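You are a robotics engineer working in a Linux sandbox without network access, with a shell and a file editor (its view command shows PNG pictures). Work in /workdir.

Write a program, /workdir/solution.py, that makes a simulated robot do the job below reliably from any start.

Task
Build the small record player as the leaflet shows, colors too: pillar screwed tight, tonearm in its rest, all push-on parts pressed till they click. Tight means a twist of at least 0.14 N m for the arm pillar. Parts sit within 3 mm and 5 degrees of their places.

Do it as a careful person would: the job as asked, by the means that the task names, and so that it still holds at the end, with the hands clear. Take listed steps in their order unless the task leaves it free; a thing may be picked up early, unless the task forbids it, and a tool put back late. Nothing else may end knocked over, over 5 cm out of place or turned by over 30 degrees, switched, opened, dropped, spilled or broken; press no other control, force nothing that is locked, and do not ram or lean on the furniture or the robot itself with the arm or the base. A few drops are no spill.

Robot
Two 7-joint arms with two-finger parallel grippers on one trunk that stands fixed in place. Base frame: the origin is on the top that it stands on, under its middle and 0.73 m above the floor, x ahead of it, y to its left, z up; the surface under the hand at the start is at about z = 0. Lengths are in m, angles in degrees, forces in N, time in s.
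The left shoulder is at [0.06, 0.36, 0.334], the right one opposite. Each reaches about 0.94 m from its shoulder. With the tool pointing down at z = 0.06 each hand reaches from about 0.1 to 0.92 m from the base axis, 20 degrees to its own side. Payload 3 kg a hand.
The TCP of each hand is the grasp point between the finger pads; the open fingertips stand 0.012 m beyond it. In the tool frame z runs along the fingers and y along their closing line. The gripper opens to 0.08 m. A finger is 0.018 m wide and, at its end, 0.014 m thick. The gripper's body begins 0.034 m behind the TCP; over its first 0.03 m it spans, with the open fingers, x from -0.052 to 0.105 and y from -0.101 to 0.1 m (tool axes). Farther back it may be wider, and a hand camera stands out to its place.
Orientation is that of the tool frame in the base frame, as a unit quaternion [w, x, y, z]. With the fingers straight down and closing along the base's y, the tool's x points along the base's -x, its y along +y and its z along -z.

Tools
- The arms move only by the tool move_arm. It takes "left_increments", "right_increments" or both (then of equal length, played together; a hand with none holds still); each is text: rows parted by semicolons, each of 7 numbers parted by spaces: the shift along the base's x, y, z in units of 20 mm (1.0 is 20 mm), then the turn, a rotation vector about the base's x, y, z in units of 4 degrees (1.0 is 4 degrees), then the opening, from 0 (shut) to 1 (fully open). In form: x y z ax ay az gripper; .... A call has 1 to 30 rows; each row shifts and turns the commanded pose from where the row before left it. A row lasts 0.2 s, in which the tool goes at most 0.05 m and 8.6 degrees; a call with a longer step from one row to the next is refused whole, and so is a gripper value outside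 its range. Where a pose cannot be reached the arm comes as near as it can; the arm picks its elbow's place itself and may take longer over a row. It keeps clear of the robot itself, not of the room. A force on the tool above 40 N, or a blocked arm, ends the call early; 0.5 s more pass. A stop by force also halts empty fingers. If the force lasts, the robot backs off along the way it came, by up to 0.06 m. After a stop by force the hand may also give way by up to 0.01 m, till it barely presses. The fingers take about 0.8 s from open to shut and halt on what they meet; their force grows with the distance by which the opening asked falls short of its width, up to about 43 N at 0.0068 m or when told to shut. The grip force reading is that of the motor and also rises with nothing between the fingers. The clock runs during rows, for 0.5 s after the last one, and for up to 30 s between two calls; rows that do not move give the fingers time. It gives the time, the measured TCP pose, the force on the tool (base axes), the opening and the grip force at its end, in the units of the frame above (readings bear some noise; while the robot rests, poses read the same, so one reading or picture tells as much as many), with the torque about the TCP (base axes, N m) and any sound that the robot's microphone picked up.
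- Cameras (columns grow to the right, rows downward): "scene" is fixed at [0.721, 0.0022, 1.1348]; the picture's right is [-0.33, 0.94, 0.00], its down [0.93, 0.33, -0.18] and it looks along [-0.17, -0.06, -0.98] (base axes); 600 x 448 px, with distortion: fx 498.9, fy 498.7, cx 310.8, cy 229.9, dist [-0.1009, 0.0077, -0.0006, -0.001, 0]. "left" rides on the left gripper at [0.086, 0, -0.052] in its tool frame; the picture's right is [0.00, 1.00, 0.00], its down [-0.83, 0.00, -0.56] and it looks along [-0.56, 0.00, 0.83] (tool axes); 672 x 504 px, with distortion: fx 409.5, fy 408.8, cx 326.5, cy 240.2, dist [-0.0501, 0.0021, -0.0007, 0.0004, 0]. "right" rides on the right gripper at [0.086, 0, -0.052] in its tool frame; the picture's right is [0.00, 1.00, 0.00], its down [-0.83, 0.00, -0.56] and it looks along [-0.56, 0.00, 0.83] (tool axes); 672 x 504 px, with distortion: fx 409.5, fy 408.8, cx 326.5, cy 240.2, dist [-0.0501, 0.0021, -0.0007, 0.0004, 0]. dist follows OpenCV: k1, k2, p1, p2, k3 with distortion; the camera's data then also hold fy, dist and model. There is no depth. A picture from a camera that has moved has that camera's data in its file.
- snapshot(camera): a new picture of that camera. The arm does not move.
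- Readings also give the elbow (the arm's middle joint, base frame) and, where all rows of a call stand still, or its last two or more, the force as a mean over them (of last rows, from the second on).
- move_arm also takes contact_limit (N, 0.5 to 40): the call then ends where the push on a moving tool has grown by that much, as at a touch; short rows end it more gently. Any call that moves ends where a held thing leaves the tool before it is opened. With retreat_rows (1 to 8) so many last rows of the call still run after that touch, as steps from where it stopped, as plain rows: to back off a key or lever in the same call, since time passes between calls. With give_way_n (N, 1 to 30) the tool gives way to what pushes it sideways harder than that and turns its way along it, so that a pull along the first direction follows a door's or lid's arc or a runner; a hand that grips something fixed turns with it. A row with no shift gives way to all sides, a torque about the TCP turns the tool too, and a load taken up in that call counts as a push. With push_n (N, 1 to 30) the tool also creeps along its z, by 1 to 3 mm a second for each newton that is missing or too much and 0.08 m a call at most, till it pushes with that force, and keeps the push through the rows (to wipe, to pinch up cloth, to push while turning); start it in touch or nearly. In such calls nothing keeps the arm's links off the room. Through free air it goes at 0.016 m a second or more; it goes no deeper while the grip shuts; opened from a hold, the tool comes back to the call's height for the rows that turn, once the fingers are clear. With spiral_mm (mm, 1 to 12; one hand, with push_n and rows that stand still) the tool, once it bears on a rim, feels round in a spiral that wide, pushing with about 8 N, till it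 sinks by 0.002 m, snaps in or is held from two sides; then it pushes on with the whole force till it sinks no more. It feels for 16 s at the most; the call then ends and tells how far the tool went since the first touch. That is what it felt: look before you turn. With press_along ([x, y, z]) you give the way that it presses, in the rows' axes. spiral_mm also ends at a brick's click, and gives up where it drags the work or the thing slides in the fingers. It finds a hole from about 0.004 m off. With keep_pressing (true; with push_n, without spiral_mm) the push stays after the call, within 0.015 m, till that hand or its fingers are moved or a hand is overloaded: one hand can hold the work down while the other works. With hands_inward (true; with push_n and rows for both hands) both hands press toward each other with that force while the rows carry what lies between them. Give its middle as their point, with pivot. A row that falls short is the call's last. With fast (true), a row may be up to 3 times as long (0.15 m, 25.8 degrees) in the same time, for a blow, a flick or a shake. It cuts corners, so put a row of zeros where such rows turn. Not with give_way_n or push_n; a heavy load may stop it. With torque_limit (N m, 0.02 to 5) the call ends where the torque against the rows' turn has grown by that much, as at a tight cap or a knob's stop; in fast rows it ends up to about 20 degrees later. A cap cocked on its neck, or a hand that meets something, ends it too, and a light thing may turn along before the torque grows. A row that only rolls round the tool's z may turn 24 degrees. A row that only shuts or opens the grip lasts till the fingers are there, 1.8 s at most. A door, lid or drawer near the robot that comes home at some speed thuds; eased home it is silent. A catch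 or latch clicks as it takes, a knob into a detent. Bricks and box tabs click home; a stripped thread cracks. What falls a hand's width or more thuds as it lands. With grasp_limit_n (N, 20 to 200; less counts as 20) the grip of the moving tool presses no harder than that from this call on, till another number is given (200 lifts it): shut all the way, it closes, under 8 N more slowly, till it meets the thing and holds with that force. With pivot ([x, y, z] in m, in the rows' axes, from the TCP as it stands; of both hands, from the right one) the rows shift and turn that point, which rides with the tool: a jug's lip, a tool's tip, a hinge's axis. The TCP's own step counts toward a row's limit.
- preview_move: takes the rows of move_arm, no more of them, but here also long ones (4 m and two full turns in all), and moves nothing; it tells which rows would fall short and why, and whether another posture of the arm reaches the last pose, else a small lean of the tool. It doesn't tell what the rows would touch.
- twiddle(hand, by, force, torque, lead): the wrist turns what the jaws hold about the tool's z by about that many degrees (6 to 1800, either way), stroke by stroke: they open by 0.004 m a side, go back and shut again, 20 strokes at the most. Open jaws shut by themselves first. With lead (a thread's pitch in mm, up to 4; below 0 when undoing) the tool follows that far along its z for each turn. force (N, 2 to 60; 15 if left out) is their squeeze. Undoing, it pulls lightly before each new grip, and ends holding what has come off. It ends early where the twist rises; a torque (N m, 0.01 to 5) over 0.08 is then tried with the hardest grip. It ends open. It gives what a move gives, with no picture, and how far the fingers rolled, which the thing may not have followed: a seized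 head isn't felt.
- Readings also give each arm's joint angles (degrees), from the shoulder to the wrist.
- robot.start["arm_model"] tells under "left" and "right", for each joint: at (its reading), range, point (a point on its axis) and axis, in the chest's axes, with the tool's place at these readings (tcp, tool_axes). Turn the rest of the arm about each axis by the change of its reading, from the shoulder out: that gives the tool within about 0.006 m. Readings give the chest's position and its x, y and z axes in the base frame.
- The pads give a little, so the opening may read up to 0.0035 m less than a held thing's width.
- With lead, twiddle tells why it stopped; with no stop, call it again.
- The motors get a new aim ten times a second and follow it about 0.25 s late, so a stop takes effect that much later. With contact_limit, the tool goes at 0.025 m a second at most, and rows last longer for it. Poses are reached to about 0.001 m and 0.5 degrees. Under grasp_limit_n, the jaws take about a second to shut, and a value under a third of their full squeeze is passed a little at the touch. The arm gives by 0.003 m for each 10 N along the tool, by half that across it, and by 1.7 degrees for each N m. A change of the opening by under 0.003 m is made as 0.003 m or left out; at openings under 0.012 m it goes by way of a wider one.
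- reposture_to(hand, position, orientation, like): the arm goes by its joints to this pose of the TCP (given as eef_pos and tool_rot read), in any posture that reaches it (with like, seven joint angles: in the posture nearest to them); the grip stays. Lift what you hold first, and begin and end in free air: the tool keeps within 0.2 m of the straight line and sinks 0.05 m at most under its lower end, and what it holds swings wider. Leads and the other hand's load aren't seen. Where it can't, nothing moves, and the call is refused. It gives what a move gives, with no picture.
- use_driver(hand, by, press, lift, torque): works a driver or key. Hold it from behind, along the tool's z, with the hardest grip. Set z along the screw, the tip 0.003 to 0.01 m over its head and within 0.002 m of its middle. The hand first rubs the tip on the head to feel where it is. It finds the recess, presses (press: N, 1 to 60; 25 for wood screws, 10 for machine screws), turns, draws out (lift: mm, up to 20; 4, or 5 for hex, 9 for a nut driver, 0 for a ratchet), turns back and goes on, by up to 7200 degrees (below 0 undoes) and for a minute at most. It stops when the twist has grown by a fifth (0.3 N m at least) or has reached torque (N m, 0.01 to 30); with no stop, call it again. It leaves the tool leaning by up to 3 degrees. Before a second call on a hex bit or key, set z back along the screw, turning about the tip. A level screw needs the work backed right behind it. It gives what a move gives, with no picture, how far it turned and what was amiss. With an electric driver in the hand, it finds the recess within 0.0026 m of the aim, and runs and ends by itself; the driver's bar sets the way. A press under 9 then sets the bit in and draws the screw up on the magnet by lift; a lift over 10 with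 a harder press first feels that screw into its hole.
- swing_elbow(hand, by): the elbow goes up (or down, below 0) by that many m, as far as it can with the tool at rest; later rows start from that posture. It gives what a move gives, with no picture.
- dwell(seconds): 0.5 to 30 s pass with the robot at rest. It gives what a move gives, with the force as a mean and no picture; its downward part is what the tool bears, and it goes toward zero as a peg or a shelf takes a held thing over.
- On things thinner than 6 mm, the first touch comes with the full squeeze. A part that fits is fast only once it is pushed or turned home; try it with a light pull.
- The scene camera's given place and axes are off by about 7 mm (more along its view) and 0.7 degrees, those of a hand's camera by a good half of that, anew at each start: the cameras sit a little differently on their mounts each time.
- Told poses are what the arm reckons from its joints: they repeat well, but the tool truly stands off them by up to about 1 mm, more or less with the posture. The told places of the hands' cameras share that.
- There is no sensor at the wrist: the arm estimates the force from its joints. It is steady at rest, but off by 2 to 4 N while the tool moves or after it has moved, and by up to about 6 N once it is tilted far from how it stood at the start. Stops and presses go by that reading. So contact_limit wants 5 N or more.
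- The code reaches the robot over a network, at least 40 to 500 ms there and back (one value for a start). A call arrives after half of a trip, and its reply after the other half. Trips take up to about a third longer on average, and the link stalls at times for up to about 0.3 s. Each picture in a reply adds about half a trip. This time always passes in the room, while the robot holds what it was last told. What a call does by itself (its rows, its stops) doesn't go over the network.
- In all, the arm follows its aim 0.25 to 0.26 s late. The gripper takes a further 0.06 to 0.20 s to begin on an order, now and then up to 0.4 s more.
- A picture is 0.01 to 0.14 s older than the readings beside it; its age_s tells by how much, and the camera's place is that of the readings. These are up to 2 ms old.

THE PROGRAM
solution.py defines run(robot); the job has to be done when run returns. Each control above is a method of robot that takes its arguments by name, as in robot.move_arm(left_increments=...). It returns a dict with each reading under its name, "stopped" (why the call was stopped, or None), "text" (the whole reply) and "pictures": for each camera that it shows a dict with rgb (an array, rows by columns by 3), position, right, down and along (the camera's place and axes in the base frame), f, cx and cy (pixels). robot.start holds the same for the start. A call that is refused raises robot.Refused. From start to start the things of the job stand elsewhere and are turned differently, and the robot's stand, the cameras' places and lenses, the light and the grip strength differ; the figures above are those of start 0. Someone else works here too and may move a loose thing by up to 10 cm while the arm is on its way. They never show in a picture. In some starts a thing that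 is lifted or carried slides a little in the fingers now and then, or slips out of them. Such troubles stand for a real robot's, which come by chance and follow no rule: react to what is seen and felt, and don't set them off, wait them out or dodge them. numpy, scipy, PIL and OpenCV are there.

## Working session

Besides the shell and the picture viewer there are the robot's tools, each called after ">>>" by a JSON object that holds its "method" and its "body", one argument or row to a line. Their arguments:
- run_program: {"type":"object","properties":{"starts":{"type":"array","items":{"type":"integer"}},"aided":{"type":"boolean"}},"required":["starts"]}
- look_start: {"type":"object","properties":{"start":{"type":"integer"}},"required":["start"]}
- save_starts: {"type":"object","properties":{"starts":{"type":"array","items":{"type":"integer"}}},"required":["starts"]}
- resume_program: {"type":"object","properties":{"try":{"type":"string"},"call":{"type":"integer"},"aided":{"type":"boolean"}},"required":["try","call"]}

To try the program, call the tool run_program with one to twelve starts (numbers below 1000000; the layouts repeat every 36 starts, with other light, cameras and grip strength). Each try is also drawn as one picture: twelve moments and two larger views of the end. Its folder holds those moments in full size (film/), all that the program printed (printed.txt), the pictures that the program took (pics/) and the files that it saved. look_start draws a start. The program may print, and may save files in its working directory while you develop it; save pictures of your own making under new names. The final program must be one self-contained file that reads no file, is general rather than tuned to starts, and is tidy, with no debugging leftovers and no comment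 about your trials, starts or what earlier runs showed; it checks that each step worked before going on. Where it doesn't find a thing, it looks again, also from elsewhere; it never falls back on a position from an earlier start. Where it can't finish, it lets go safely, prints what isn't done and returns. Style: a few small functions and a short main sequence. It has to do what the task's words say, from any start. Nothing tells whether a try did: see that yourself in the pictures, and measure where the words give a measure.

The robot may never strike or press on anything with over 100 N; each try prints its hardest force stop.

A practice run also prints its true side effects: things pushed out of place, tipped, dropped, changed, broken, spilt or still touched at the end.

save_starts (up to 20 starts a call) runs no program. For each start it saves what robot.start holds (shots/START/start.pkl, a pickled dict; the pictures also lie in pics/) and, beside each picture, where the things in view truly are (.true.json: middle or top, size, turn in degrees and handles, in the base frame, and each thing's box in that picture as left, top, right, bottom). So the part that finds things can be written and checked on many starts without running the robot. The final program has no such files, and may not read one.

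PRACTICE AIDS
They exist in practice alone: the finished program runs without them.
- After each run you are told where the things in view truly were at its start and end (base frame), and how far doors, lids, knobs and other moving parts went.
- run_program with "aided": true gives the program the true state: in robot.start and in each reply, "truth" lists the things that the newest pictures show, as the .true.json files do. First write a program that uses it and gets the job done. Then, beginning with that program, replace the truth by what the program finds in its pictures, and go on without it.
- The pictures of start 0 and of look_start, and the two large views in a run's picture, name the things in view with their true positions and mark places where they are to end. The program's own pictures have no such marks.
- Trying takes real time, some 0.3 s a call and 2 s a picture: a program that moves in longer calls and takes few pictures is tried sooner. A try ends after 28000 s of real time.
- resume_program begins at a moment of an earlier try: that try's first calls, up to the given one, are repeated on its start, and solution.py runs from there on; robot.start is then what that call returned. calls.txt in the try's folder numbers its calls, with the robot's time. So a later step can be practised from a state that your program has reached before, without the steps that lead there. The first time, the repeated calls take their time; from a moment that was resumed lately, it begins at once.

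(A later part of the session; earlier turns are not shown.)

```bash
cd /workdir && cat src/d_terrain.py src/e_arm.py src/g_bench.py
```

```text
# ---------------------------------------------------------------- what the hands must keep off

CELL = 2
GRID = np.dstack(np.meshgrid(np.arange(0, 900, CELL), np.arange(-800, 800, CELL), indexing="ij")).astype(float)
MARGINS = np.array([0, 2, 4, 8, 14, 24])


def cells(points):
    index = np.rint((points[..., :2] - GRID[0, 0]) / CELL).astype(int)
    return tuple(np.clip(index[..., k], 0, GRID.shape[k] - 1) for k in (0, 1))


def disc(radius):
    return cv2.getStructuringElement(cv2.MORPH_ELLIPSE, (2 * radius + 1,) * 2)


def relief(things):
    """The height map of (shape, pose) things that stand on the table."""
    heights = np.zeros(GRID.shape[:2], np.float32)
    for shape, pose in things:
        window = tuple(slice(index.min(), index.max() + 1) for index in cells(apply(pose, shape.points)))
        starts = apply(inv(pose), np.insert(GRID[window].reshape(-1, 2), 2, 1000, axis=1))
        tops = 1000 - shape.entry(starts, np.broadcast_to(-pose[2, :3], starts.shape))
        heights[window] = np.maximum(heights[window], tops.reshape(heights[window].shape))
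    return heights


class Terrain:
    """A height map, widened by each of the margins."""

    BODY = HAND.points[thinned(HAND.points, np.where(HAND.points[:, 2:] > -36, 4, 9))]
    TIP = FINGER.points[thinned(FINGER.points, 3)]

    def __init__(self, heights):
        self.levels = np.dstack([cv2.dilate(heights, disc(margin // CELL)) for margin in MARGINS])

    def room(self, points, rise=1.0):
        """The widest margin that is free beside all the points, and rise times as far under them; -2 if none is."""
        free = (points[..., 2:] - self.levels[cells(points)] > 1.3 + rise * MARGINS).all(-2)
        return np.r_[-2, MARGINS][free.sum(-1)]

    def hand_room(self, tool, opening, rise=0.0):
        tips = self.room(apply(tool, np.vstack([(self.TIP + (0, opening / 2, 0)) * (1, side, 1) for side in (1, -1)])), rise)
        return tips if tips < 0 else min(tips, self.room(apply(tool, self.BODY)) - 2)


# ---------------------------------------------------------------- arms

DOWN = spin(y=180)
BALL = unit(np.array([way for way in itertools.product((-1, 0, 1), (-1, 0, 1), (-1, 0)) if any(way)], float))


class Trouble(Exception):
    """A step did not work out."""


def aim(place, yaw=0, tilt=0):
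    return shift(*place) @ spin(z=yaw) @ DOWN @ spin(y=tilt)


class Arm:
    """One arm: its kinematics, its moves and its camera."""

    def __init__(self, robot, name):
        self.robot, self.name, self.lens = robot, name, Lens()
        self.side = 1 if name == "left" else -1
        model = robot.start["arm_model"][name]
        chest = np.array(robot.start["chest position"]) * 1000
        self.zero, self.limits = np.array(model["at"]), np.array(model["range"])
        self.axes, self.anchors = unit(np.array(model["axis"])), np.array(model["point"]) * 1000 + chest
        self.home = shift(*(np.array(model["tcp"]) * 1000 + chest))
        self.home[:3, :3] = Rotation.from_matrix(np.transpose(model["tool_axes"])).as_matrix()
        self.twists = np.zeros((7, 4, 4))
        self.twists[:, :3, :3], self.twists[:, :3, 3] = np.cross(np.eye(3), self.axes[:, None]), np.cross(self.anchors, self.axes)
        self.clicks = 0
        self.read(robot.start)
        self.grip, self.load = self.opening, np.zeros((0, 3))

    def read(self, reply):
        self.reply = reply
        self.tool = shift(*np.array(reply[self.name + "_eef_pos"]) * 1000)
        self.tool[:3, :3] = Rotation.from_quat(reply[self.name + "_tool_rot"], scalar_first=True).as_matrix()
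        self.joints = np.array(reply[self.name + "_joint angles"])
        self.opening = reply[self.name + "_gripper_width"] * 1000
        self.force = np.array(reply[self.name + "_wrist_force"])
        self.clicks += bool(re.search("heard:.*(snap|click)", reply["text"]))
        return reply["stopped"]

    def chain(self, joints):
        """The tool's pose, and the axis and a point of each joint, at these joint angles."""
        angles = np.radians(joints - self.zero)[:, None, None]
        steps = np.eye(4) + np.sin(angles) * self.twists + (1 - np.cos(angles)) * (self.twists @ self.twists)
        links = np.array(list(itertools.accumulate(steps, np.matmul)))[:, :3]
        turned = links[..., :3] @ np.dstack([self.axes, self.anchors])
        return np.vstack([links[-1] @ self.home, (0, 0, 0, 1)]), turned[..., 0], turned[..., 1] + links[..., 3]

    def posture(self, pose, liked):
        """Joint angles near the liked ones that reach the pose well inside their ranges, or None."""
        joints, keep, middle = liked, np.array([1, 0.1, 4, 0.1, 1, 0.5, 0.01]) * 1e-4, self.limits[6].mean()
        for _ in range(20):
            tool, axes, anchors = self.chain(joints)
            error = np.r_[(pose - tool)[:3, 3] / 6, turn_of(pose @ inv(tool))]
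            slopes = np.hstack([np.radians(np.cross(axes, tool[:3, 3] - anchors)) / 6, axes])
            step = np.linalg.solve(slopes @ slopes.T + np.diag(2 * keep + 1e-4 * norm(error)), slopes @ error + keep * (liked - joints))
            joints = joints + step * 40 / max(40, norm(step))
            if norm(step) < 1.5 and norm(error) < 0.5:
                joints[6] = (joints[6] - middle + 180) % 360 - 180 + middle
                return joints if self.slack(joints) > 0 else None

    def slack(self, joints):
        """How many degrees the joints have to spare."""
        return min((joints - self.limits[:, 0] - (10, 10, 10, 34, 10, 8, 10)).min(), (self.limits[:, 1] - joints - (10, 10, 10, 3, 10, 10, 10)).min())

    def column(self, pose, joints):
        """The (pose, joint angles) that the tool passes as it rises from the pose, for as long as it can."""
        while joints is not None and pose[2, 3] < 500:
            yield pose, joints
            pose, last = shift(z=20) @ pose, joints
            joints = self.posture(pose, last)
            joints = None if joints is None or np.abs(joints - last).max() > 25 else joints

    def heading(self, place):
        return np.degrees(np.arctan2(*(place[:2] - self.anchors[0, :2])[::-1]))

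    def reaching(self, pose, terrain, rise=0, spare=0):
        """Joint angles, with the elbow up, in which the tool is at the pose and can rise from it; or None."""
        heading = self.heading(pose[:3, 3]) * self.axes[0, 2]
        for wrist in (0, 110, -110):
            joints = self.posture(pose, np.array([heading, 20, 0, 110, wrist, 45, self.limits[6].mean() - wrist]))
            way = list(itertools.islice(self.column(pose, joints), int(np.ceil(rise / 20)) + 1))
            if len(way) >= rise / 20 + 1 and min(self.slack(passed) for _, passed in way) > spare and self.link_room(joints, terrain) >= 8 + spare:
                return joints

    def link_room(self, joints, terrain):
        tool, axes, (_, shoulder, _, elbow, _, wrist, _) = self.chain(joints)
        limbs = np.vstack([np.linspace(shoulder, elbow, 6)[2:], np.linspace(elbow, wrist, 8)[:-1]])
        knuckles = np.vstack([np.linspace(wrist - 75 * axes[5], wrist + 75 * axes[5], 4), apply(tool, (0, 0, -207))])
        return terrain.room(np.vstack([*(limbs[:, None] + 70 * BALL), *(knuckles[:, None] + 52 * BALL)]))

    def rows(self, poses, wait, pace):
        """The rows of move_arm that lead through these poses and then stand still for a while."""
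        rows, last = [], self.tool
        for pose in poses:
            step = np.r_[(pose - last)[:3, 3] / 20, turn_of(pose @ inv(last)) / 4]
            count = int(max(1, np.ceil(norm(step[:3]) * 20 / pace), np.ceil(norm(step[3:]) / 2)))
            rows, last = rows + [step / count] * count, pose
        return [" ".join("%.4f" % v for v in (*row, np.clip(self.grip / 80, 0, 1))) for row in rows + [np.zeros(6)] * wait]

    def move(self, *poses, grip=None, wait=0, pace=40, **options):
        """Goes through the poses, at most so many mm a row; returns why it was stopped, if it was."""
        self.grip = self.grip if grip is None else grip
        rows = self.rows(poses, wait, pace)
        for start in range(0, len(rows), 30):
            if self.read(self.robot.move_arm(**{self.name + "_increments": ";".join(rows[start:start + 30])}, **options)):
                return self.reply["stopped"]

    def off(self, pose):
        return norm((self.tool - pose)[:3, 3]) + norm(turn_of(self.tool @ inv(pose)))

    def legs(self, start, end):
        """Splits a swing into legs so straight that the robot takes each as it is, rather than a way of its own."""
        places = np.array([self.chain(joints)[0][:3, 3] for joints in np.linspace(start, end, 9)])
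        if norm(places - np.linspace(*places[::8], 9), axis=1).max() < 90 and places[:, 2].min() > places[::8, 2].min() - 25:
            return [(start, end)]
        return self.legs(start, (start + end) / 2) + self.legs((start + end) / 2, end)

    def swing(self, start, end, pose):
        try:
            return self.read(self.robot.reposture_to(hand=self.name, position=list(pose[:3, 3] / 1000), like=list(end), orientation=list(
                Rotation.from_matrix(pose[:3, :3]).as_quat(scalar_first=True))))
        except self.robot.Refused:
            return self.move(*(self.chain(joints)[0] for joints in np.linspace(start, end, 16)[1:-1]), pose)

    def swing_is_free(self, start, end, terrain, margin):
        for joints in np.linspace(start, end, int(np.abs(end - start)[:6].max() / 2 + abs(end - start)[6] / 10) + 2):
            tool = self.chain(joints)[0]
            if min(terrain.hand_room(tool, self.opening if len(self.load) else self.grip, 1), terrain.room(apply(tool, self.load)),
                   self.link_room(joints, terrain)) < margin:
                return False
        return True

    def travel(self, goal, terrain, above=0):
        """Rises as far as needed, swings over by the joints and comes down to so far above the goal."""
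        starts = list(self.column(self.tool, self.joints))
        ends = [end for end in self.column(goal, self.reaching(goal, terrain, above)) if end[0][2, 3] >= goal[2, 3] + above - 0.01]
        for margin, height in itertools.product((12, 6), range(0, 480, 20)) if ends else ():
            (lift, start), (over, end) = (min(column, key=lambda pair: abs(pair[0][2, 3] - height)) for column in (starts, ends))
            if height > min(starts[0][0][2, 3], ends[0][0][2, 3]) - 20 and self.swing_is_free(start, end, terrain, margin):
                break
        else:
            raise Trouble("there is no free way for the %s arm" % self.name)
        if lift is not starts[0][0] or abs(self.grip - self.opening) > 4 and not len(self.load):
            self.check(self.move(lift, pace=20), lift)
        for before, after in self.legs(start, end):
            pose = over if after is end else self.chain(after)[0]
            self.check(self.swing(before, after, pose), pose)
        if self.off(shift(z=above) @ goal) > 3:
            self.check(self.move(shift(z=above) @ goal, pace=20, wait=1), shift(z=above) @ goal)

    def check(self, stopped, pose):
        if stopped or self.off(pose) > 12:
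            raise Trouble("the %s arm did not get where it was sent: %s" % (self.name, stopped))

    def look(self):
        return View(self.robot.snapshot(camera=self.name)["pictures"][self.name], self.lens, self.opening)

    def tour(self, place, terrain, tilts=(0, 0, 0, 0)):
        """Pictures from four sides, with the tool as near to the place and as upright as it can be."""
        views, heading = [], self.heading(place)
        turns = (90, 0, -90, -180) if self.joints[6] * self.side < self.limits[6].mean() * self.side else (-180, -90, 0, 90)
        self.grip = 80
        for turn, tilt in zip(turns, tilts):
            for up, lean in sorted(itertools.product(range(0, 161, 20), range(-36, 37, 12)), key=lambda way: way[0] + 2 * abs(way[1])):
                pose = shift(*place) @ spin(z=heading) @ spin(y=lean) @ aim(UP * (up + 2 * tilt), self.side * turn, tilt)
                if terrain.hand_room(pose, 80, 1) >= 12 and self.reaching(pose, terrain, 20, 2) is not None:
                    self.travel(pose, terrain)
                    views.append(self.look())
                    break
        return views


# ---------------------------------------------------------------- the work place

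class Bench:
    """The two arms and what is known of the table."""

    def __init__(self, robot):
        self.arms = [Arm(robot, name) for name in ("left", "right")]
        self.poses, self.clutter = {}, np.full(GRID.shape[:2], 110, np.float32)

    def things(self, but=None):
        return [*self.poses.items(), *((part.shape, part.pose) for part in KIT if part.pose is not None and part is not but)]

    def terrain(self, but=None, bold=False):
        clutter = np.interp(cv2.erode(self.clutter, disc(4)), (0, 78, 114), (0, 42, 90)) if bold else self.clutter
        return Terrain(np.maximum(relief(self.things(but)), clutter.astype(np.float32)))

    def park(self, arm):
        pose = aim((330, 620 * arm.side, 350))
        if norm(arm.tool - pose) > 20:
            arm.travel(pose, self.terrain())

    def other(self, arm):
        return self.arms[1 - self.arms.index(arm)]

    def use(self, arm):
        """Gets the other arm out of this one's way."""
        self.park(self.other(arm))
        return arm

    def place(self, shape, pose):
        self.poses[shape] = pose
        for part in KIT:
            part.pose = self.poses[PLINTH] @ part.seat if part.built else part.pose

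    def refit(self, shape, views, held, but=None):
        """Updates the pose of the plinth or the jig from close pictures, if they show enough of it."""
        others = [thing for thing in self.things(but) if thing[0] is not shape] + held
        if sum(Outline(shape, self.poses[shape], view, others).weight.sum() for view in views) < 80:
            return
        pose = refine(shape, self.poses[shape], views, others, (2, 2, 0.01, 0.01, 0.01, 1), (10, 6, 3, 2, 1.5, 1.2))
        if edge_fit(shape, pose, views, others)[0] < 0.25:
            raise Trouble("the plinth or the jig is not where it was")
        self.place(shape, pose)

    def overview(self, x, y):
        """A picture of each hand from high up."""
        for arm in self.arms:
            arm.grip = 80
            arm.travel(aim((x, y * arm.side, 420), 0, 30), self.terrain())
        return [arm.look() for arm in self.arms]

    def tours(self, centre):
        """Pictures of the middle and both ends of the board from all sides."""
        views, terrain = [], self.terrain()
        for arm in self.arms[::-1]:
            views += self.use(arm).tour(centre, terrain, (0, 22, 0, 22)) + arm.tour(centre + (0, 330 * arm.side, 10), terrain)
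        return views

    def fitted_plinth(self, pose, views, lenses=()):
        """The best (fit, pose) of the plinth near a rough pose."""
        built = [(part.shape, pose @ part.seat) for part in KIT if part.built]
        for windows in ((12, 8, 5, 3, 2), (3, 2, 1.5, 1), (1.5, 1)):
            pose = refine(PLINTH, pose, views, built, (10, 10, 0.3, 0.01, 0.01, 2), windows, lenses)
        return edge_fit(PLINTH, pose, views, built)[0], pose

    def balance(self, views):
        """Learns each camera's colour cast from the board."""
        points = apply(self.poses[PLINTH], BOARD.skin[BOARD.skin[:, 1, 2] > 0.9, 0])
        for arm in self.arms:
            tones = np.vstack([view.tones_at(points[view.shows(points, self.things()[:1])]) for view in views if view.lens is arm.lens])
            arm.lens.cast = np.r_[np.median(tones[:, :2], 0) - (0.16, -0.18), np.percentile(tones[:, 2], 70)]

    def first_survey(self):
        """Finds the plinth, the board and the jig that go with it, the leaflet and the parts, and gets to know the cameras."""
        for x, y in ((430, 260), (500, 200), (380, 330)):
            views = self.overview(x, y)
            clear, plinth = rough_plinth(views)
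            if clear > 0.25:
                break
        else:
            raise Trouble("the plinth is not to be seen")
        self.place(PLINTH, plinth)
        self.balance(views)
        _, self.poses[LEAFLET] = rectangle(overhead(views, 0)["white"], ((-40, -210), (0, 210)), ((-40, -240), (25, 240)), range(-24, 25, 2))
        views += self.tours(np.r_[plinth[:2, 3], 220])
        _, plinth = self.fitted_plinth(plinth, views, [arm.lens for arm in self.arms])
        self.poses.update({PLINTH: plinth, BOARD: plinth, JIG: plinth @ shift(-119, 319, -22)})
        self.balance(views)
        self.take_stock(views)

    def survey(self):
        """Looks the whole table over again, from somewhere else than before."""
        views = self.overview(430, 260) + self.tours(np.r_[self.poses[BOARD][:2, 3] + RANDOM.uniform(-45, 45, 2), 220])
        poses = self.poses[PLINTH], rough_plinth(views, cover(BOARD, self.poses[BOARD]))[1]
        self.place(PLINTH, max((self.fitted_plinth(pose, views) for pose in poses), key=first)[1])
        self.take_stock(views)

    def take_stock(self, views):
        """Finds the loose parts that are not clearly where they were, and what else stands about."""
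        earlier = {part: (merit(part, part.pose, best_views(views, part.centre, ()), self.things(part)), part.pose)
                   for part in KIT if part.pose is not None and not part.built}
        for part, (fit, pose) in earlier.items():
            part.pose = pose if fit > 1 else None
        self.search(KIT, views, 0.6, earlier)
        unknown = (cv2.dilate(relief(self.things()), disc(3)) == 0) & ~self.beyond()
        self.clutter = cv2.dilate(clutter_heights(views, unknown, list(self.poses.items())), disc(4))

    def beyond(self):
        """The cells past the front edge of the board, which is also that of the table."""
        return GRID[..., 0] > self.poses[BOARD][0, 3] + 203

    def floor(self, but=None):
        heights = relief([thing for thing in self.things(but) if thing[0] is not LEAFLET])
        for hole, radius in ((self.poses[JIG], 4), (self.poses[PLINTH] @ SOCKET, 4), (self.poses[PLINTH] @ WELL, 17)):
            heights[(norm(GRID - hole[:2, 3], axis=-1) < radius) & (heights < hole[2, 3] + 1)] -= 13
        return footing(heights)

    def search(self, parts, views, least, earlier):
        """Looks for these parts all over the pictures."""
        things, floor = self.things(), self.floor()
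        seen = overhead(views, floor[..., 1] + 14, things)
        taken = relief([(part.shape, part.pose) for part in KIT if part.pose is not None]) > 0
        seen["board"] = np.maximum(seen["board"], (self.beyond() | taken) * (1 - seen["wood"]))
        near = (np.abs(GRID - self.poses[BOARD][:2, 3] + (35, 0)) < (275, 640)).all(-1)
        allowed = near & (cv2.dilate(relief([(LEAFLET, self.poses[LEAFLET])]), disc(4)) == 0)
        identify(parts, views, things, floor, seen, allowed, least, earlier)
```

```bash
cd /workdir && cat src/f_search.py src/h_plan.py
```

```text
# ---------------------------------------------------------------- finding things

CLEAR = 1.25


def materials_at(views, points, things=()):
    """How much of each material the views show at these points; near views count most."""
    total, weight = np.zeros((len(points), len(NAMES)), np.float32), np.zeros(len(points), np.float32)
    for view, some in itertools.product(views, np.array_split(np.arange(len(points)), 1 + len(points) // 30000)):
        seen = some[view.shows(points[some], things)]
        share = (300 / norm(points[seen] - view.camera[:3, 3], axis=1)) ** 3
        total[seen] += view.materials(view.tones_at(points[seen]), slice(None)) * share[:, None]
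        weight[seen] += share
    return total / (weight[:, None] + 1e-3)


def overhead(views, heights, things=()):
    """A map of each material, as the views show it at these heights."""
    points = np.dstack([GRID, np.broadcast_to(heights, GRID.shape[:2])]).reshape(-1, 3)
    return dict(zip(NAMES, materials_at(views, points, things).T.reshape(-1, *GRID.shape[:2])))


def clutter_heights(views, suspect, things):
    """How high things that are not known may stand in the suspect cells: as far up as no view shows the table."""
    heights = np.zeros(GRID.shape[:2], np.float32)
    for level in range(6, 110, 12):
        shares = materials_at(views, np.insert(GRID[suspect], 2, level, axis=1), things)
        suspect[suspect] = shares[:, :3].sum(1) < 0.12
        suspect = cv2.morphologyEx(suspect.astype(np.uint8), cv2.MORPH_OPEN, disc(4 if level < 10 else 2)) > 0
        heights[suspect] = level + 12
    return heights


def rectangle(seen, inner, outer, yaws):
    """The pose of the inner rectangle (two corners) that stands out most from the outer one in a map."""
    found, steps = [], np.arange(-450, 451, CELL)
    for yaw in yaws:
        local = np.dstack(np.meshgrid(steps, steps, indexing="ij")) @ spin(z=yaw)[:2, :2]
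        within, around = (((local > low) & (local < high)).all(-1) for low, high in (inner, outer))
        contrast = cv2.filter2D(seen, -1, within / within.sum() - (around & ~within) / (around & ~within).sum(),
                                borderType=cv2.BORDER_CONSTANT)
        found.append((contrast.max(), shift(*GRID.reshape(-1, 2)[contrast.argmax()]) @ spin(z=yaw)))
    return max(found, key=first)


def rough_plinth(views, where=1):
    """How clearly the plinth stands out by its colour, and about where."""
    seen = overhead(views, 45)
    clear, pose = rectangle((seen["teal"] + seen["mat"]) * where, ((-100, -170), (100, 170)), ((-135, -205), (135, 205)), range(-45, 46, 3))
    return clear, shift(z=45.1) @ pose


def best_views(views, place, things, count=4):
    """The nearest views that show the place."""
    around = place + 6 * BALL * (1, 1, -1)
    merit = [view.shows(around, things).mean() ** 2 / norm(view.camera[:3, 3] - place) for view in views]
    return [views[k] for k in np.argsort(merit)[::-1][:count] if merit[k] > 0.2 * max(merit)]


def colour_fit(shape, pose, views, things, steps=np.zeros((1, 3)), count=300):
    """For each shift of the pose, how much of the skin that faces the cameras has its own colour in the pictures."""
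    coloured = np.flatnonzero(shape.colours != "")[:count]
    points, normals = apply(pose, shape.skin[coloured, 0]), shape.skin[coloured, 1] @ pose[:3, :3].T
    own, total, weight = np.array([NAMES.index(name) for name in shape.colours[coloured]]), 0, 1e-6
    for view in views:
        share = (unit(view.camera[:3, 3] - points) * normals).sum(1)
        seen = share > 0.1
        seen[seen] = view.shows(points[seen], [(shape, pose), *things])
        tones = sample(view.tones, view.project(points[seen]) + view.drift(points.mean(0), steps))
        total, weight = total + view.materials(tones, own[seen]) @ share[seen], weight + share[seen].sum()
    return total / weight


def edge_fit(shape, pose, views, things, steps=np.zeros((1, 3)), play=0.4):
    """For each shift of the pose, how much of the shape's outline the pictures bear out within so many mm."""
    found, whole, middle = 0, 20, apply(pose, shape.middle)
    for view in views:
        outline = Outline(shape, pose, view, things)
        pixels, aside = outline.pixels + view.drift(middle, steps), outline.normal * play * 410 / norm(view.camera[:3, 3] - middle)
        match = np.max([view.along(sample(view.edges, pixels + k * aside), outline.normal)[0] for k in (-1, 0, 1)], 0)
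        found, whole = found + (match * np.abs(match)) @ outline.weight, whole + outline.weight.sum()
    return found / whole


def bore_fit(part, pose, views, things):
    """From -1 to 1: whether the ends that the pictures show are open or closed as the part's are."""
    ring = np.array([(np.cos(angle), np.sin(angle), 0) for angle in np.radians(range(0, 360, 45))])
    total, weight, radius = 0, 0.3, max(part.bores)
    for bore, height, outward in zip(part.bores, (0, part.top), (-1, 1)):
        points = apply(pose, np.vstack([ring * (radius + 2.3), ring * radius * 0.3, ring * radius * 0.7]) + UP * height)
        for view in views if radius else ():
            share = max(0, outward * pose[:3, 2] @ unit(view.camera[:3, 3] - points[0]) - 0.25) * view.shows(points, things).all()
            outer, inner = np.split(view.tones_at(points)[:, 2], [len(ring)])
            darkness = np.clip((np.median(outer) - np.sort(inner)[:4].mean() - 0.25) / 0.15, -1, 1)
            total, weight = total + share * darkness * (1 if bore else -1), weight + share
    return total / weight


def footing(heights):
    """The lowest and the highest that the floor of this height map may be in each cell."""
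    return np.dstack([cv2.erode(heights, disc(2)), cv2.dilate(heights, disc(1))])


def wobble(shape, pose, floor):
    """By how many mm the pose falls short of resting on the floor: sunk into it, afloat or about to tip."""
    points = apply(pose, shape.corners)
    least, most = points[:, 2] - floor[cells(points)].T
    slopes = np.array(list(itertools.product(np.linspace(-0.5, 0.5, 11), repeat=2)))
    return max(-least.min(), (most - slopes @ (points - apply(pose, shape.centres[0]))[:, :2].T).min(1).max())


def merit(part, pose, views, things):
    fits = edge_fit(part.shape, pose, views, things) + 0.6 * colour_fit(part.shape, pose, views, things)
    return fits[0] + 0.12 * bore_fit(part, pose, views, things) + 0.04 * pose[2, 2]


def stances(part, tilts):
    """The turns with these tilts in which the part looks different."""
    step = int(np.clip(330 / part.shape.reach, 4, 24))
    return [spin(z=yaw) @ spin(y=tilt) for tilt in tilts
            for yaw in range(0, 360, step if not part.round else 360 if tilt % 180 == 0 else 45 if tilt % 150 < 30 else step)]


def variations(part, pose):
    """Turns near that of the pose, also end for end and rolled."""
    lean = min(12, 200 / part.shape.reach)
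    return [frame(turn=turn_of(pose)) @ spin(x * lean, y * lean) @ spin(x=flip) @ spin(z=roll) for x in (-1, 0, 1) for y in (-1, 0, 1)
            for flip in (0, 180)[:len(part.lies)] for roll in range(0, 180, 45 if part.name == "arm rest" else 180)]


def guess(part, turn, place, views, floor):
    """The best (fit, pose) of the part, turned like that, at rest near the place."""
    shape, span = part.shape, 16 if part.top > 50 else 10
    steps = np.array([(x, y, 0) for x, y in itertools.product(np.arange(-span, span + 1, 2.0), repeat=2) if np.hypot(x, y) <= span])
    pose = shift(*place) @ turn @ shift(*-shape.centres[0])
    points = apply(pose, shape.corners) + steps[:, None]
    steps[:, 2] = (floor[cells(points)][..., 0] - points[..., 2]).max(1)
    pose, steps = shift(z=np.median(steps[:, 2])) @ pose, steps - UP * np.median(steps[:, 2])
    fits = edge_fit(shape, pose, views, (), steps, 0.7) + 0.6 * colour_fit(shape, pose, views, (), steps, 80)
    pose = shift(*steps[fits.argmax()]) @ pose
    return fits.max() + 0.12 * bore_fit(part, pose, views, ()), pose


def levelled(part, pose):
    """The nearest pose in which the part can lie on a level floor."""
    lean = min((tilt - tilt_of(pose) for tilt in part.lies), key=abs)
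    return nudged(pose, np.r_[0, 0, 0, lean * unit(np.cross(UP, pose[:3, 2] + (1e-6, 0, 0)))], apply(pose, part.shape.centres[0]))


def polished(part, pose, views, things, floor):
    """The best (merit, pose) near this pose: lying level or, where the floor is uneven, also leaning."""
    def fitted(start, rise, tilt):
        found = refine(part.shape, start, views, things, (2, 2, rise, tilt, tilt, 8), (3, 2, 1.5, 1.2))
        return merit(part, found, views, things) - 0.07 * np.clip(wobble(part.shape, found, floor) - 1, 0, 4) - 0.005 * tilt, found

    uneven = np.ptp(floor[cells(apply(pose, part.shape.corners))]) > 2
    return max([fitted(levelled(part, pose), 0.7, 2 if part.name == "arm rest" else 0.02)]
               + ([fitted(pose, 1.5, 8)] if uneven else []), key=first)


def examine(part, place, views, things, floor, known=None):
    """The best (merit, pose) of the part with its first solid near the place; likely turns are tried first."""
    def best_of(turns, near):
        guesses = sorted((guess(part, turn, near, views[:3], floor) for turn in turns), key=first, reverse=True)
        return max([best] + [polished(part, pose, views, things, floor) for fit, pose in guesses[:3] if fit > 0.3], key=first)

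    views, best, lean = best_views(views, place, things), (0, None), min(25, 500 / part.shape.reach)
    uneven = np.ptp(floor[cells(place + (part.shape.reach + 8) * BALL)]) > 2
    if views and known is not None:
        best = polished(part, known, views, things, floor)
    groups = [variations(part, known) if known is not None else [], stances(part, [tilt for tilt in part.lies if tilt % 180 == 0]),
              stances(part, [tilt for tilt in part.lies if tilt % 180]),
              stances(part, {180 - abs(180 - abs(tilt + way * lean)) for tilt in part.lies for way in (-1, 1) if uneven})]
    for turns in groups if views else ():
        best = best_of(turns, place) if best[0] < CLEAR else best
    return best_of(variations(part, best[1]), apply(best[1], part.shape.centres[0])) if 0.35 < best[0] < CLEAR else best


def first(pair):
    return pair[0]


def peaks(part, seen, allowed, count):
    """The cells of an overhead map where a patch like the part's first solid stands out from the ground."""
    shape, radius = part.shape, int(np.sqrt(np.prod(np.sort(np.ptp(part.shape.solids[0][1], axis=0))[1:]) / 4) / CELL)
    centre, reach = shape.centres[0], shape.radii[0]
    colours = np.where(shape.colours == "", "steel", shape.colours)[norm(shape.skin[:, 0] - centre, axis=1) < reach + 1]
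    inner, ring = disc(radius) / disc(radius).sum(), disc(int(reach / CELL) + 8) - np.pad(disc(int(reach / CELL) + 3), 5)
    own = sum(np.sqrt(np.abs(cv2.filter2D(seen[name], -1, inner)) * (colours == name).mean()) for name in set(colours))
    contrast = own ** 2 * cv2.filter2D(sum(seen[name] for name in NAMES[:GROUNDS]), -1, ring / ring.sum()) ** 2 * allowed
    tops = np.argwhere((contrast == cv2.dilate(contrast, disc(radius + 2))) & (contrast > max(0.05, 0.25 * contrast.max())))
    return sorted(map(tuple, tops), key=lambda cell: -contrast[cell])[:count]


def cover(shape, pose):
    """A map of the cells under the shape."""
    corners = np.transpose(cells(apply(pose, shape.corners)))[:, ::-1].astype(np.int32)
    return cv2.fillConvexPoly(np.zeros(GRID.shape[:2], np.uint8), cv2.convexHull(corners), 1) > 0


def identify(parts, views, things, floor, seen, allowed, least, earlier):
    """Gives poses to the parts that the views show in the allowed cells, to the clearest first; earlier poses compete too."""
    tried = {(part, None): found for part, found in earlier.items()}
    for count, enough in ((1, CLEAR), (2, 1.1), (4, 0.95), (12, least)):
        for part in (part for part in parts if part.pose is None):
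            for cell in peaks(part, seen, allowed, count):
                if (part, cell) not in tried:
                    tried[part, cell] = examine(part, np.r_[GRID[cell], floor[cell][0] + 10], views, things, floor)
        for (part, _), (fit, pose) in sorted(tried.items(), key=lambda item: -item[1][0]):
            if fit > max(enough, least) and part.pose is None and allowed[cells(apply(pose, part.shape.centres[0]))]:
                part.pose, part.fit, allowed = pose, fit, allowed & ~cover(part.shape, pose)


# ---------------------------------------------------------------- choosing a grasp

Grasp = collections.namedtuple("Grasp", "tool width worth")
Plan = collections.namedtuple("Plan", "arm grasp opening goal host")
TIPS = [(7, 0, 12), (-7, 0, 12), (9.4, 0, 9.5), (-9.4, 0, 9.5)]


def hold_length(tool, low, high):
    """How much of the part's axis, between two heights, lies between the pads of a tool given in the part's frame."""
    x, _, z = apply(inv(tool), np.arange(low + 0.25, high, 0.5)[:, None] * UP).T
    return 0.5 * ((np.abs(x) < 8.5) & (z > -6) & (z < 11)).sum()


def fits_hand(part, tool, width):
    """Whether the part keeps off the palm, and nothing wider than that meets the pads."""
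    x, y, z = apply(inv(tool), part.shape.corners).T
    return z.min() > -31 and not ((np.abs(x) < 11.5) & (z < 13) & (np.abs(y) > width / 2 + 0.6)).any()


def ease(terrain, tool, width):
    """What the room round the open hand and its lean are worth."""
    room = terrain.hand_room(tool, width + 7) if tool[2, 2] < -0.15 else -2
    return 2 * np.log2(1 + room) - max(0, 125 - tilt_of(tool)) / 6 if room >= 0 else -np.inf


def top_grasps(part):
    """Grasps along the part's axis, as it is built in with; the fingertips stay well above what it is pressed onto."""
    width, low, high = part.waist
    lowest = low + (min(4.9, (high - low) * 0.35) if part.pressed else 1.9)
    tools = [shift(aside, 0, tip + 12) @ DOWN for tip in np.arange(lowest, high - 4.5, 1.5)
             for aside in ((0,) if part.top > 50 or not part.round else (0, -3.5, 3.5))]
    return [Grasp(spin(z=yaw) @ tool, width, hold_length(tool, low, high) / 2 - abs(tool[0, 3]) * 1.5)
            for tool in tools if fits_hand(part, tool, width) for yaw in range(0, 360, 15 if part.round else 180)]


def side_grasps(part, terrain, girth, tilt):
    """For each way the fingers can come at a girth, the best grasp with which the part can be set down at that tilt."""
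    (width, low, high), rise, grasps = girth, part.pose[2, :3], []
    level = np.degrees(np.arctan2(rise[1], rise[0]))
    yaws = range(0, 360, 15) if abs(rise[2]) > 0.7 else [side + roll for side in (0, 180) for roll in (-26, -17, -8, 0, 8, 17, 26)]
    for slant in (slant for slant in range(-180, 180, 6) if abs(abs(slant) - tilt) < 80):
        turn = spin(y=-tilt if slant > 0 else tilt)
        ground = apply(turn, part.shape.corners)[:, 2].min() if tilt else low
        tools = [shift(aside, 0, height) @ DOWN @ spin(y=slant) @ shift(z=-3)
                 for aside in range(-8, 9, 2) for height in np.linspace(low - 5, high + 6, 20)]
        held = [(min(hold_length(tool, low, high), 14) / 2 + 0.05 * (tool[2, 3] - abs(tool[0, 3])) - 4 * (width < 10), tool) for tool in tools
                if apply(turn @ tool, TIPS)[:, 2].min() > ground + 1.6 and hold_length(tool, low, high) >= min(5, (high - low) * 0.35)
                and fits_hand(part, tool, width)]
        for yaw in yaws if held else ():
            turned = [Grasp(spin(z=level + yaw) @ tool, width, worth) for worth, tool in held[::1 + len(held) // 40]]
            grasps.append(max(turned, key=lambda grasp: grasp.worth + ease(terrain, part.pose @ grasp.tool, width)))
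    return [grasp for grasp in grasps if part.round or fits_hand(part, grasp.tool, width)]


def pinches(part):
    """Grasps from above that close across a solid of the part from any side, even though the part may turn in them."""
    axis = part.pose[:2, 2 if 45 < tilt_of(part.pose) < 135 else 0]
    centres = apply(part.pose, [corners.mean(0) for _, corners in part.shape.solids if np.ptp(corners[:, 2]) > 3])
    for centre, yaw, lean, aside, rise in itertools.product(centres, range(0, 360, 15), (-20, 0, 20), (-5, 0, 5), (6, 8.5)):
        tool = inv(part.pose) @ aim(centre, yaw + np.degrees(np.arctan2(axis[1], axis[0])), lean) @ shift(aside, 0, -rise)
        x, y, z = apply(inv(tool), part.shape.points).T
        x, y, clear = x[(np.abs(x) < 9.4) & (z < 11)], y[(np.abs(x) < 9.4) & (z < 11)], z.min() > -31
        if clear and len(y) > 20 and np.ptp(y) < 66:
            skew = abs(x[y > y.max() - 0.7].mean() - x[y < y.min() + 0.7].mean())
            yield Grasp(tool @ shift(y=(y.max() + y.min()) / 2), np.ptp(y), 3 - skew - abs(aside) / 3 - np.ptp(y) / 7 - rise / 3)


def free_spots(bench, part):
    """Level places, clear of pins, holes and other things, where the part can be set down."""
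    edge = part.waist[0] / 2 + 12
    rim = [(x * (100 - edge), y, 0) for x in (-1, 1) for y in range(-135, 136, 45)]
    rim += [(x, y * (170 - edge), 0) for x in (-45, 0, 45) for y in (-1, 1)]
    spots = [*apply(bench.poses[PLINTH], [spot for spot in rim if norm(spot - WELL[:3, 3]) > 25 + edge]),
             *apply(bench.poses[BOARD], [(x, y, -36) for x in (-70, -20, 30, 80, 130) for y in (-350, -300, -250, 250, 300, 350)])]
    heights = np.maximum(relief(bench.things(part)), bench.clutter)
    return [spot for spot in spots if norm(spot - part.centre) > 30
            and norm(GRID[heights > spot[2] + 2] - spot[:2], axis=1).min() > part.shape.reach + 10]


def seats(bench, part):
    """Goals (pose, host, cost) on the part's seat; a loose part may be let go a little above it."""
    return [(shift(z=drop) @ bench.poses[PLINTH] @ part.seat @ spin(z=yaw), PLINTH, 3 * drop ** 0.5)
            for drop in ((0,) if part.pressed else (0, 3, 6, 9))
            for yaw in range(0, 360, 15 if part.round else 180 if part.name == "arm rest" else 360)]


def beds(bench, part, tilt, spots, terrain, grasp):
    """Goals where the part stands or lies at that tilt; where it lies, best with room for a hand to lean far over its top."""
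    if part.name == "arm rest" and tilt == 0:
        return [(bench.poses[JIG] @ shift(z=-12) @ spin(z=yaw), JIG, 0) for yaw in range(0, 360, 10)]
    turn = spin(y=tilt) @ spin(z=-np.degrees(np.arctan2(grasp.tool[1, 2], grasp.tool[0, 2]))) @ shift(*-part.shape.middle)
    turn = shift(z=-apply(turn, part.shape.corners)[:, 2].min()) @ turn
    return [(shift(*spot) @ spin(z=yaw) @ turn, None, 15 * (tilt == 90 and terrain.room(apply(aim(spot + UP * 8, yaw, 64), terrain.BODY)) < 8))
            for spot in RANDOM.permutation(spots)[:16] for yaw in range(0, 360, 30)]


def best_plan(bench, part, grasps, goals_of, terrain, whim):
    """The best plan that an arm can carry out, with so much of chance in the choice; or None."""
    known, plans = {}, []

    def once(tool, what, find):
        key = (tool[:3] * (50, 50, 50, 2)).round().astype(int).tobytes(), what
        known[key] = known[key] if key in known else find()
        return known[key]

    def reached(arm, tool):
        return once(tool, arm, lambda: arm.reaching(tool, terrain, 80, 2.5) is not None)

    def best_for(grasp, start):
        arms, ranked = [arm for arm in bench.arms if reached(arm, start)], []
        for goal, host, cost in goals_of(grasp) if arms else ():
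            end = goal @ grasp.tool
            value = once(end, grasp.width, lambda: ease(terrain, end, grasp.width) + RANDOM.normal(0, whim)) - cost
            value -= norm(end[:2, 3] - start[:2, 3]) / 150 + norm(end[:3, :3] - start[:3, :3]) / 3
            ranked += [(value - norm([start[:3, 3], end[:3, 3]] - arm.anchors[0], axis=1).sum() / 150, Plan(arm, grasp, 0, goal, host))
                       for arm in arms if value > -np.inf]
        return next((pair for pair in sorted(ranked, key=first, reverse=True)[:40] if reached(pair[1].arm, pair[1].goal @ grasp.tool)), None)

    takings = [(grasp.worth + ease(terrain, part.pose @ grasp.tool, grasp.width) + RANDOM.normal(0, whim), grasp) for grasp in grasps]
    for taking, grasp in sorted((pair for pair in takings if pair[0] > -np.inf), key=first, reverse=True)[:250]:
        found = best_for(grasp, part.pose @ grasp.tool) if len(plans) < 40 else None
        plans += [(taking + found[0], found[1])] if found else []
    if plans:
        plan = max(plans, key=first)[1]
        spare = min(terrain.hand_room(part.pose @ plan.grasp.tool, plan.grasp.width + 7), 8)
        return plan._replace(opening=min(plan.grasp.width + 7 + spare, 80))


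def plan_to_move(bench, part, terrain, whim):
    """How to stand the part up or, failing that, to lay it down where it is easier to take."""
    spots, now = free_spots(bench, part), round(tilt_of(levelled(part, part.pose)))
    for tilt in (tilt for tilt in part.lies if tilt <= now):
        grasps = [grasp for girth in part.girths for grasp in side_grasps(part, terrain, girth, tilt)]
        grasps += pinches(part) if tilt == now else []
        plan = best_plan(bench, part, grasps, lambda grasp: beds(bench, part, tilt, spots, terrain, grasp), terrain, whim)
        if plan:
            return plan


def plan_for(bench, part, whim=0, seating=True):
    """How to build the part in or else to move it; if need be, closer to things whose size is only roughly known."""
    goals, grasps = seats(bench, part), top_grasps(part) if seating and tilt_of(part.pose) < 40 else []
    for terrain in (bench.terrain(part), bench.terrain(part, bold=True)):
        plan = best_plan(bench, part, grasps, lambda grasp: goals, terrain, whim) or plan_to_move(bench, part, terrain, whim)
        if plan:
            return plan
```

```bash
cd /workdir && W=200 ./lg 016_start156 "arm rest" | head -120; cat src/z_debug.py
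```

```text
==== arm rest #395 wall 1355
locate fit 1.15 [408.6 411.8 7.3] t88 y-90 TRUE d[-0.7 0.3 0.6] t87 y0.0
plan_for right step lean 20>12 room 6,22 worth -7.1 grasp [4.8 15.3 48.9] goal [563.3 42.2 55.6] t90 y90
 #415 r move {'cl': 9} p[360. 407.2 24.5] w34.9 F[-0.4 1. 0.7] Tz-0.24 the right forearm leant on something, up to 6 N
PRINT Trying again: the fingers did not get the arm rest
locate fit 0.86 [411.5 418.5 8.] t85 y-87 TRUE d[-0.8 1.4 -1.4] t85 y-74.0
plan_for right step lean 20>19 room 6,22 worth -3.8 grasp [-3.5 14.6 53.4] goal [563.3 42.2 55.8] t90 y90
 #442 r move {'cl': 9} p[360.7 403.9 24.9] w25.2 F[-0.6 1.1 0.3] Tz-0.19 the right forearm leant on something, up to 6 N
PRINT Trying again: the fingers did not get the arm rest
PRINT Trying again: the arm rest is not where it was
survey #502 plinth [512.8 -2.8 44.7] t0 y-1 missing [] weak ['arm rest 0.85', 'speaker 0.81'] (34s)
locate fit 1.05 [408.3 434.5 7.8] t90 y-66 TRUE d[-0.7 -0.1 0.2] t90 y-66.0
plan_for left step lean 20>0 room -4,14 worth -18.6 grasp [-9.9 -0.4 28.] goal [570.5 364.4 17.7] t90 y-60
 #518 l move {'cl': 9} p[382.4 425.1 17.6] w63.0 F[1. -0.2 0.4] Tz-0.07 
seen_in_hand v520 change [-0.5 0. -0.7][0. -1.4 1.1] fit 0.86 TRUE d[-0.8 -0.1 0.1] t90 y-66.0
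seen_in_hand v524 change [0.3 0. 0.4][0. 0.9 -1.] fit 1.11 TRUE d[-0.8 0. -0.3] t90 y-60.0
slide 0.28
 #526 l move {'cl': 7} p[543.9 354.4 25.6] w55.2 F[1.5 0.8 0.2] Tz-0.04 
locate fit 1.19 [572.7 361.4 16.5] t90 y-60 TRUE d[-0.7 -0. 0.6] t90 y-59.0
plan_for left step lean 18>18 room 6,12 worth 8.4 grasp [8.8 0.3 36.5] goal [563.7 41.4 52.8] t90 y90
 #542 l move {'cl': 9} p[541.2 342.8 25.7] w28.5 F[-0.2 0.6 -0.8] Tz0.00 
seen_in_hand v544 change [0.9 0. -0.9][0. 0.3 0.] fit 0.84 TRUE d[-1.2 -0.4 0.4] t90 y-59.0
seen_in_hand v548 change [-1. 0.1 0.5][-0. -0.3 -0.2] fit 1.03 TRUE d[-0.9 0.7 -0.6] t90 y90.0
slide 0.11
 #550 l move {'cl': 7} p[600.2 40.9 61.9] w14.9 F[0.4 0. 0.7] Tz0.00 
locate fit 1.12 [564.5 41.7 52.8] t90 y-90 TRUE d[-0.5 0.3 0.2] t90 y90.0
plan_for left step lean 48>42 room 6,12 worth 4.9 grasp [-10. -1. 33.3] goal [397.3 319.2 10.8] t0 y70
 #566 l move {'cl': 9} p[597.5 42.2 63.1] w29.0 F[1.4 -1.1 2.1] Tz-0.01 
seen_in_hand v568 change [-1.7 -0.5 -0.7][-0.1 -1.6 1.5] fit 0.86 TRUE d[-0.8 -0.4 0.5] t90 y91.0
seen_in_hand v572 change [1.5 0.3 0.8][-0.2 1.9 -0.8] fit 1.08 TRUE d[-0.3 0.4 0.3] t1 y157.0
slide 0.71
refit 1 [-0.5 1.1 0.][0. 0. 0.1]
 #574 l move {'cl': 7} p[394.2 310.5 44.3] w15.0 F[1.3 3.3 3.7] Tz0.06 
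locate fit 0.92 [397.2 320.3 10.7] t0 y68 TRUE d[-1. -0.4 0.3] t0 y157.0
plan_for left FINAL lean 0>0 room 22,2 worth 2.2 grasp [0. 0. 62.4] goal [533.3 53. 32.8] t0 y-1
 #590 l move {'cl': 9} p[396.8 320.9 72.9] w34.1 F[0.9 1.4 0.7] Tz0.01 
seen_in_hand v592 change [-0.6 -0.1 0.2][0.2 0.1 -0.3] fit 0.85 TRUE d[-1.2 -0.4 0.2] t0 y157.0
seen_in_hand v596 change [-0.1 -0.1 0.2][0.2 0.3 -0.1] fit 0.88 TRUE d[0.3 0.5 0.9] t1 y89.0
slide 0.07
refit 1 [-0.5 -0.5 0.][-0. 0. -0.]
insert to [533.2 52.5 95.1]
 #598 l move {'cl': 7} p[532.8 51.9 96.3] w18.1 F[0.7 -0.2 3.] Tz0.10 
 #599 l move {'cl': 16} p[533.4 52.1 95.1] w18.1 F[0.5 1.6 -0.6] Tz0.19 heard: snap / row 9: CONTACT
inserted: off [0.2 -0.4 0.] clicks 1 False
refit 4 [0.4 -0.1 -0.][-0. 0. 0.]
seat_error fit 0.89 [-0. 0.1 0.4][0.2 0.1 -0.9] TRUE d[-0.2 0.6 0.2] t0 y89.0


# ================================================================ dev only
import resource, pickle, time, traceback, functools
np.set_printoptions(suppress=True, precision=1, linewidth=200)
LOG = open("log.txt", "w"); T0 = time.time(); STATE = dict(pic=0, call=0, truth=[], bench=None)
_print = print
def log(*a): _print(*a, file=LOG, flush=True)
def print(*a): log("PRINT", *a)
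def pz(P): return "None" if P is None else "%s t%.0f y%.0f" % (P[:3, 3], tilt_of(P), np.degrees(np.arctan2(P[1, 0], P[0, 0])))
def dz(P): return "%s%s" % (P[:3, 3], turn_of(P))
ALIAS = {'platter': 'player platter', 'tonearm': 'kit tonearm', 'speaker': 'speaker unit', 'grille': 'speaker grille', 'orange knob': 'ribbed knob', 'white knob': 'ribbed knob'}
def vs_truth(part, pose):
    if pose is None: return ""
    c = apply(pose, part.shape.middle); L = [t for t in STATE["truth"] if t["name"] == ALIAS.get(part.name, part.name)]
    if not L: return ""
    t = min(L, key=lambda t: norm(np.array(t["centre"]) * 1000 - c))
    return "TRUE d%s t%s y%s" % (np.array(t["centre"]) * 1000 - c, t["tilt"], t["yaw"])
class Spy:
    def __init__(self, robot): self.robot, self.start, self.Refused = robot, robot.start, robot.Refused
    def __getattr__(self, name):
        def call(**kw):
            STATE["call"] += 1
            try: r = getattr(self.robot, name)(**kw)
            except Exception as e:
                log("   REFUSED", name, np.array(kw.get("position", 0)) * 1000, str(e)[:200]); raise
            if r.get("truth"): STATE["truth"] = r["truth"]["things"] if isinstance(r["truth"], dict) else r["truth"]
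            if name == "snapshot":
                STATE["pic"] += 1; return r
            hand = kw.get("hand") or ("left" if "left_increments" in kw else "right")
            if name == "reposture_to" and np.abs(np.array(r[hand + "_joint angles"]) - kw["like"]).max() > 20:
                log("   #%d POSTURE asked %s got %s" % (STATE["call"], np.array(kw["like"]), np.array(r[hand + "_joint angles"])))
            skip = ("time_s", "chest", "left_", "right_", "left joints", "right joints", "stops so far")
            extra = " / ".join(l[:230] for l in r["text"].split("\n") if l and not l.startswith(skip))
            opts = {k: v for k, v in kw.items() if k not in ("hand", "position", "orientation", "like") and not k.endswith("increments")}
            if opts or extra or r["stopped"] or r[hand + "_finger_force"] > 30 and not STATE.get("held"):
                log("   #%d %s %s %s p%s w%.1f F%s Tz%.2f %s" % (STATE["call"], hand[0], name[:4], opts or "", np.array(r[hand + "_eef_pos"]) * 1000, r[hand + "_gripper_width"] * 1000,
                    np.array(r[hand + "_wrist_force"]), r[hand + "_wrist_torque"][2], extra))
            STATE["held"] = r[hand + "_finger_force"] > 30
            return r
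        return call
def snap(tag, **more):
    b = STATE["bench"]; names = {PLINTH: "PLINTH", BOARD: "BOARD", JIG: "JIG", LEAFLET: "LEAFLET"}
    pickle.dump(dict(more, poses={names[k]: v for k, v in b.poses.items()}, parts={p.name: (p.pose, p.built) for p in KIT}, clutter=b.clutter.astype(np.uint8),
                     lens={a.name: (a.lens.error, a.lens.cast) for a in b.arms}, pic=STATE["pic"], truth=STATE["truth"]), open("s%04d_%s.pkl" % (STATE["call"], tag), "wb"))
def watch(owner, name, show):
    get, put = (owner.__getitem__, owner.__setitem__) if isinstance(owner, dict) else (functools.partial(getattr, owner), functools.partial(setattr, owner))
    f = get(name)
    def g(*a, **k):
        t = time.process_time(); r = f(*a, **k); m = show(r, *a, **k)
        if m: log("%s %s (%.0fs)" % (name, m, time.process_time() - t))
        return r
    put(name, g)
def _look(v, arm):
    v.number = STATE["call"]
    pickle.dump(dict(v.picture, rgb=cv2.imencode(".png", v.picture["rgb"])[1], opening=v.opening, hand=arm.name, truth=STATE["truth"]), open("v%04d.pkl" % STATE["call"], "wb"))
def _survey(r, b, *a):
    snap("survey"); return "#%d plinth %s missing %s weak %s" % (STATE["call"], pz(b.poses[PLINTH]), [p.name for p in KIT if p.pose is None],
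                                                       ["%s %.2f" % (p.name, p.fit) for p in KIT if p.pose is not None and not p.built and p.fit < 0.9])
def _plan(p, b, part, *a, **k):
    snap("plan", part=part.name)
    if p is None: return "NONE"
    a, e, ter = part.pose @ p.grasp.tool, p.goal @ p.grasp.tool, b.terrain(part)
    return "%s %s lean %.0f>%.0f room %d,%d worth %.1f grasp %s goal %s" % (p.arm.name, "FINAL" if p.host is PLINTH else "step", 180 - tilt_of(a), 180 - tilt_of(e),
        ter.hand_room(a, p.grasp.width + 7), ter.hand_room(e, p.grasp.width + 7), p.grasp.worth, p.grasp.tool[:3, 3], pz(p.goal))
G = globals()
watch(Bench, "__init__", lambda r, b, *a: STATE.update(bench=b))
watch(Arm, "look", _look)
watch(Bench, "survey", _survey)
watch(Bench, "first_survey", _survey)
watch(Bench, "fitted_plinth", lambda r, *a: "%.2f %s" % (r[0], pz(r[1])))
watch(Arm, "tour", lambda r, *a: str([v.number for v in r]))
watch(G, "locate", lambda r, b, p, *a: "fit %.2f %s %s" % (p.fit, pz(p.pose), vs_truth(p, p.pose)))
watch(G, "plan_for", _plan)
watch(G, "seen_in_hand", lambda r, p, h, v: "v%d change %s%s fit %.2f %s" % (v.number, (r - h)[:3, 3], turn_of(r @ inv(h)), merit(p, v.tool @ r, [v], ()), vs_truth(p, v.tool @ h)))
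watch(G, "slide", lambda r, *a: "%.2f" % r)
watch(G, "seat_error", lambda r, b, p, *a: "fit %.2f %s %s" % (p.fit, dz(r), vs_truth(p, b.poses[PLINTH] @ p.seat)))
_refit, _build, _insert, _run, _merit = Bench.refit, build, insert, run, merit
def refit(b, shape, views, *a, **k):
    old = b.poses[shape]; _refit(b, shape, views, *a, **k); log("refit", len(views), dz(inv(old) @ b.poses[shape]))
Bench.refit = refit
NEEDS = {"idler cap": ["idler wheel"], "record weight": ["platter"], "tonearm": ["arm pillar", "arm rest"], "counterweight": ["tonearm"], "pivot cap": ["tonearm"], "grille": ["speaker"]}
def build(b, part):
    if any(p.name in NEEDS.get(part.name, ()) and not p.built for p in KIT): return False
    log("==== %s #%d wall %.0f" % (part.name, STATE["call"], time.time() - T0))
    try: return _build(b, part)
    except Trouble as t: log("FAILED", t)
def insert(arm, part, tool, *a):
    log("insert to", tool[:3, 3]); r = _insert(arm, part, tool, *a); log("inserted: off", (arm.tool - tool)[:3, 3], "clicks", arm.clicks, part.clicked); return r
def run(robot):
    try: _run(Spy(robot))
    except Exception: log(traceback.format_exc()); _print("CRASH")
    log("END wall %.0f cpu %.0f calls %d rss %d" % (time.time() - T0, time.process_time(), STATE["call"], resource.getrusage(0).ru_maxrss / 1024))
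    if not all(p.built for p in KIT): _print("not built:", [p.name for p in KIT if not p.built])
```

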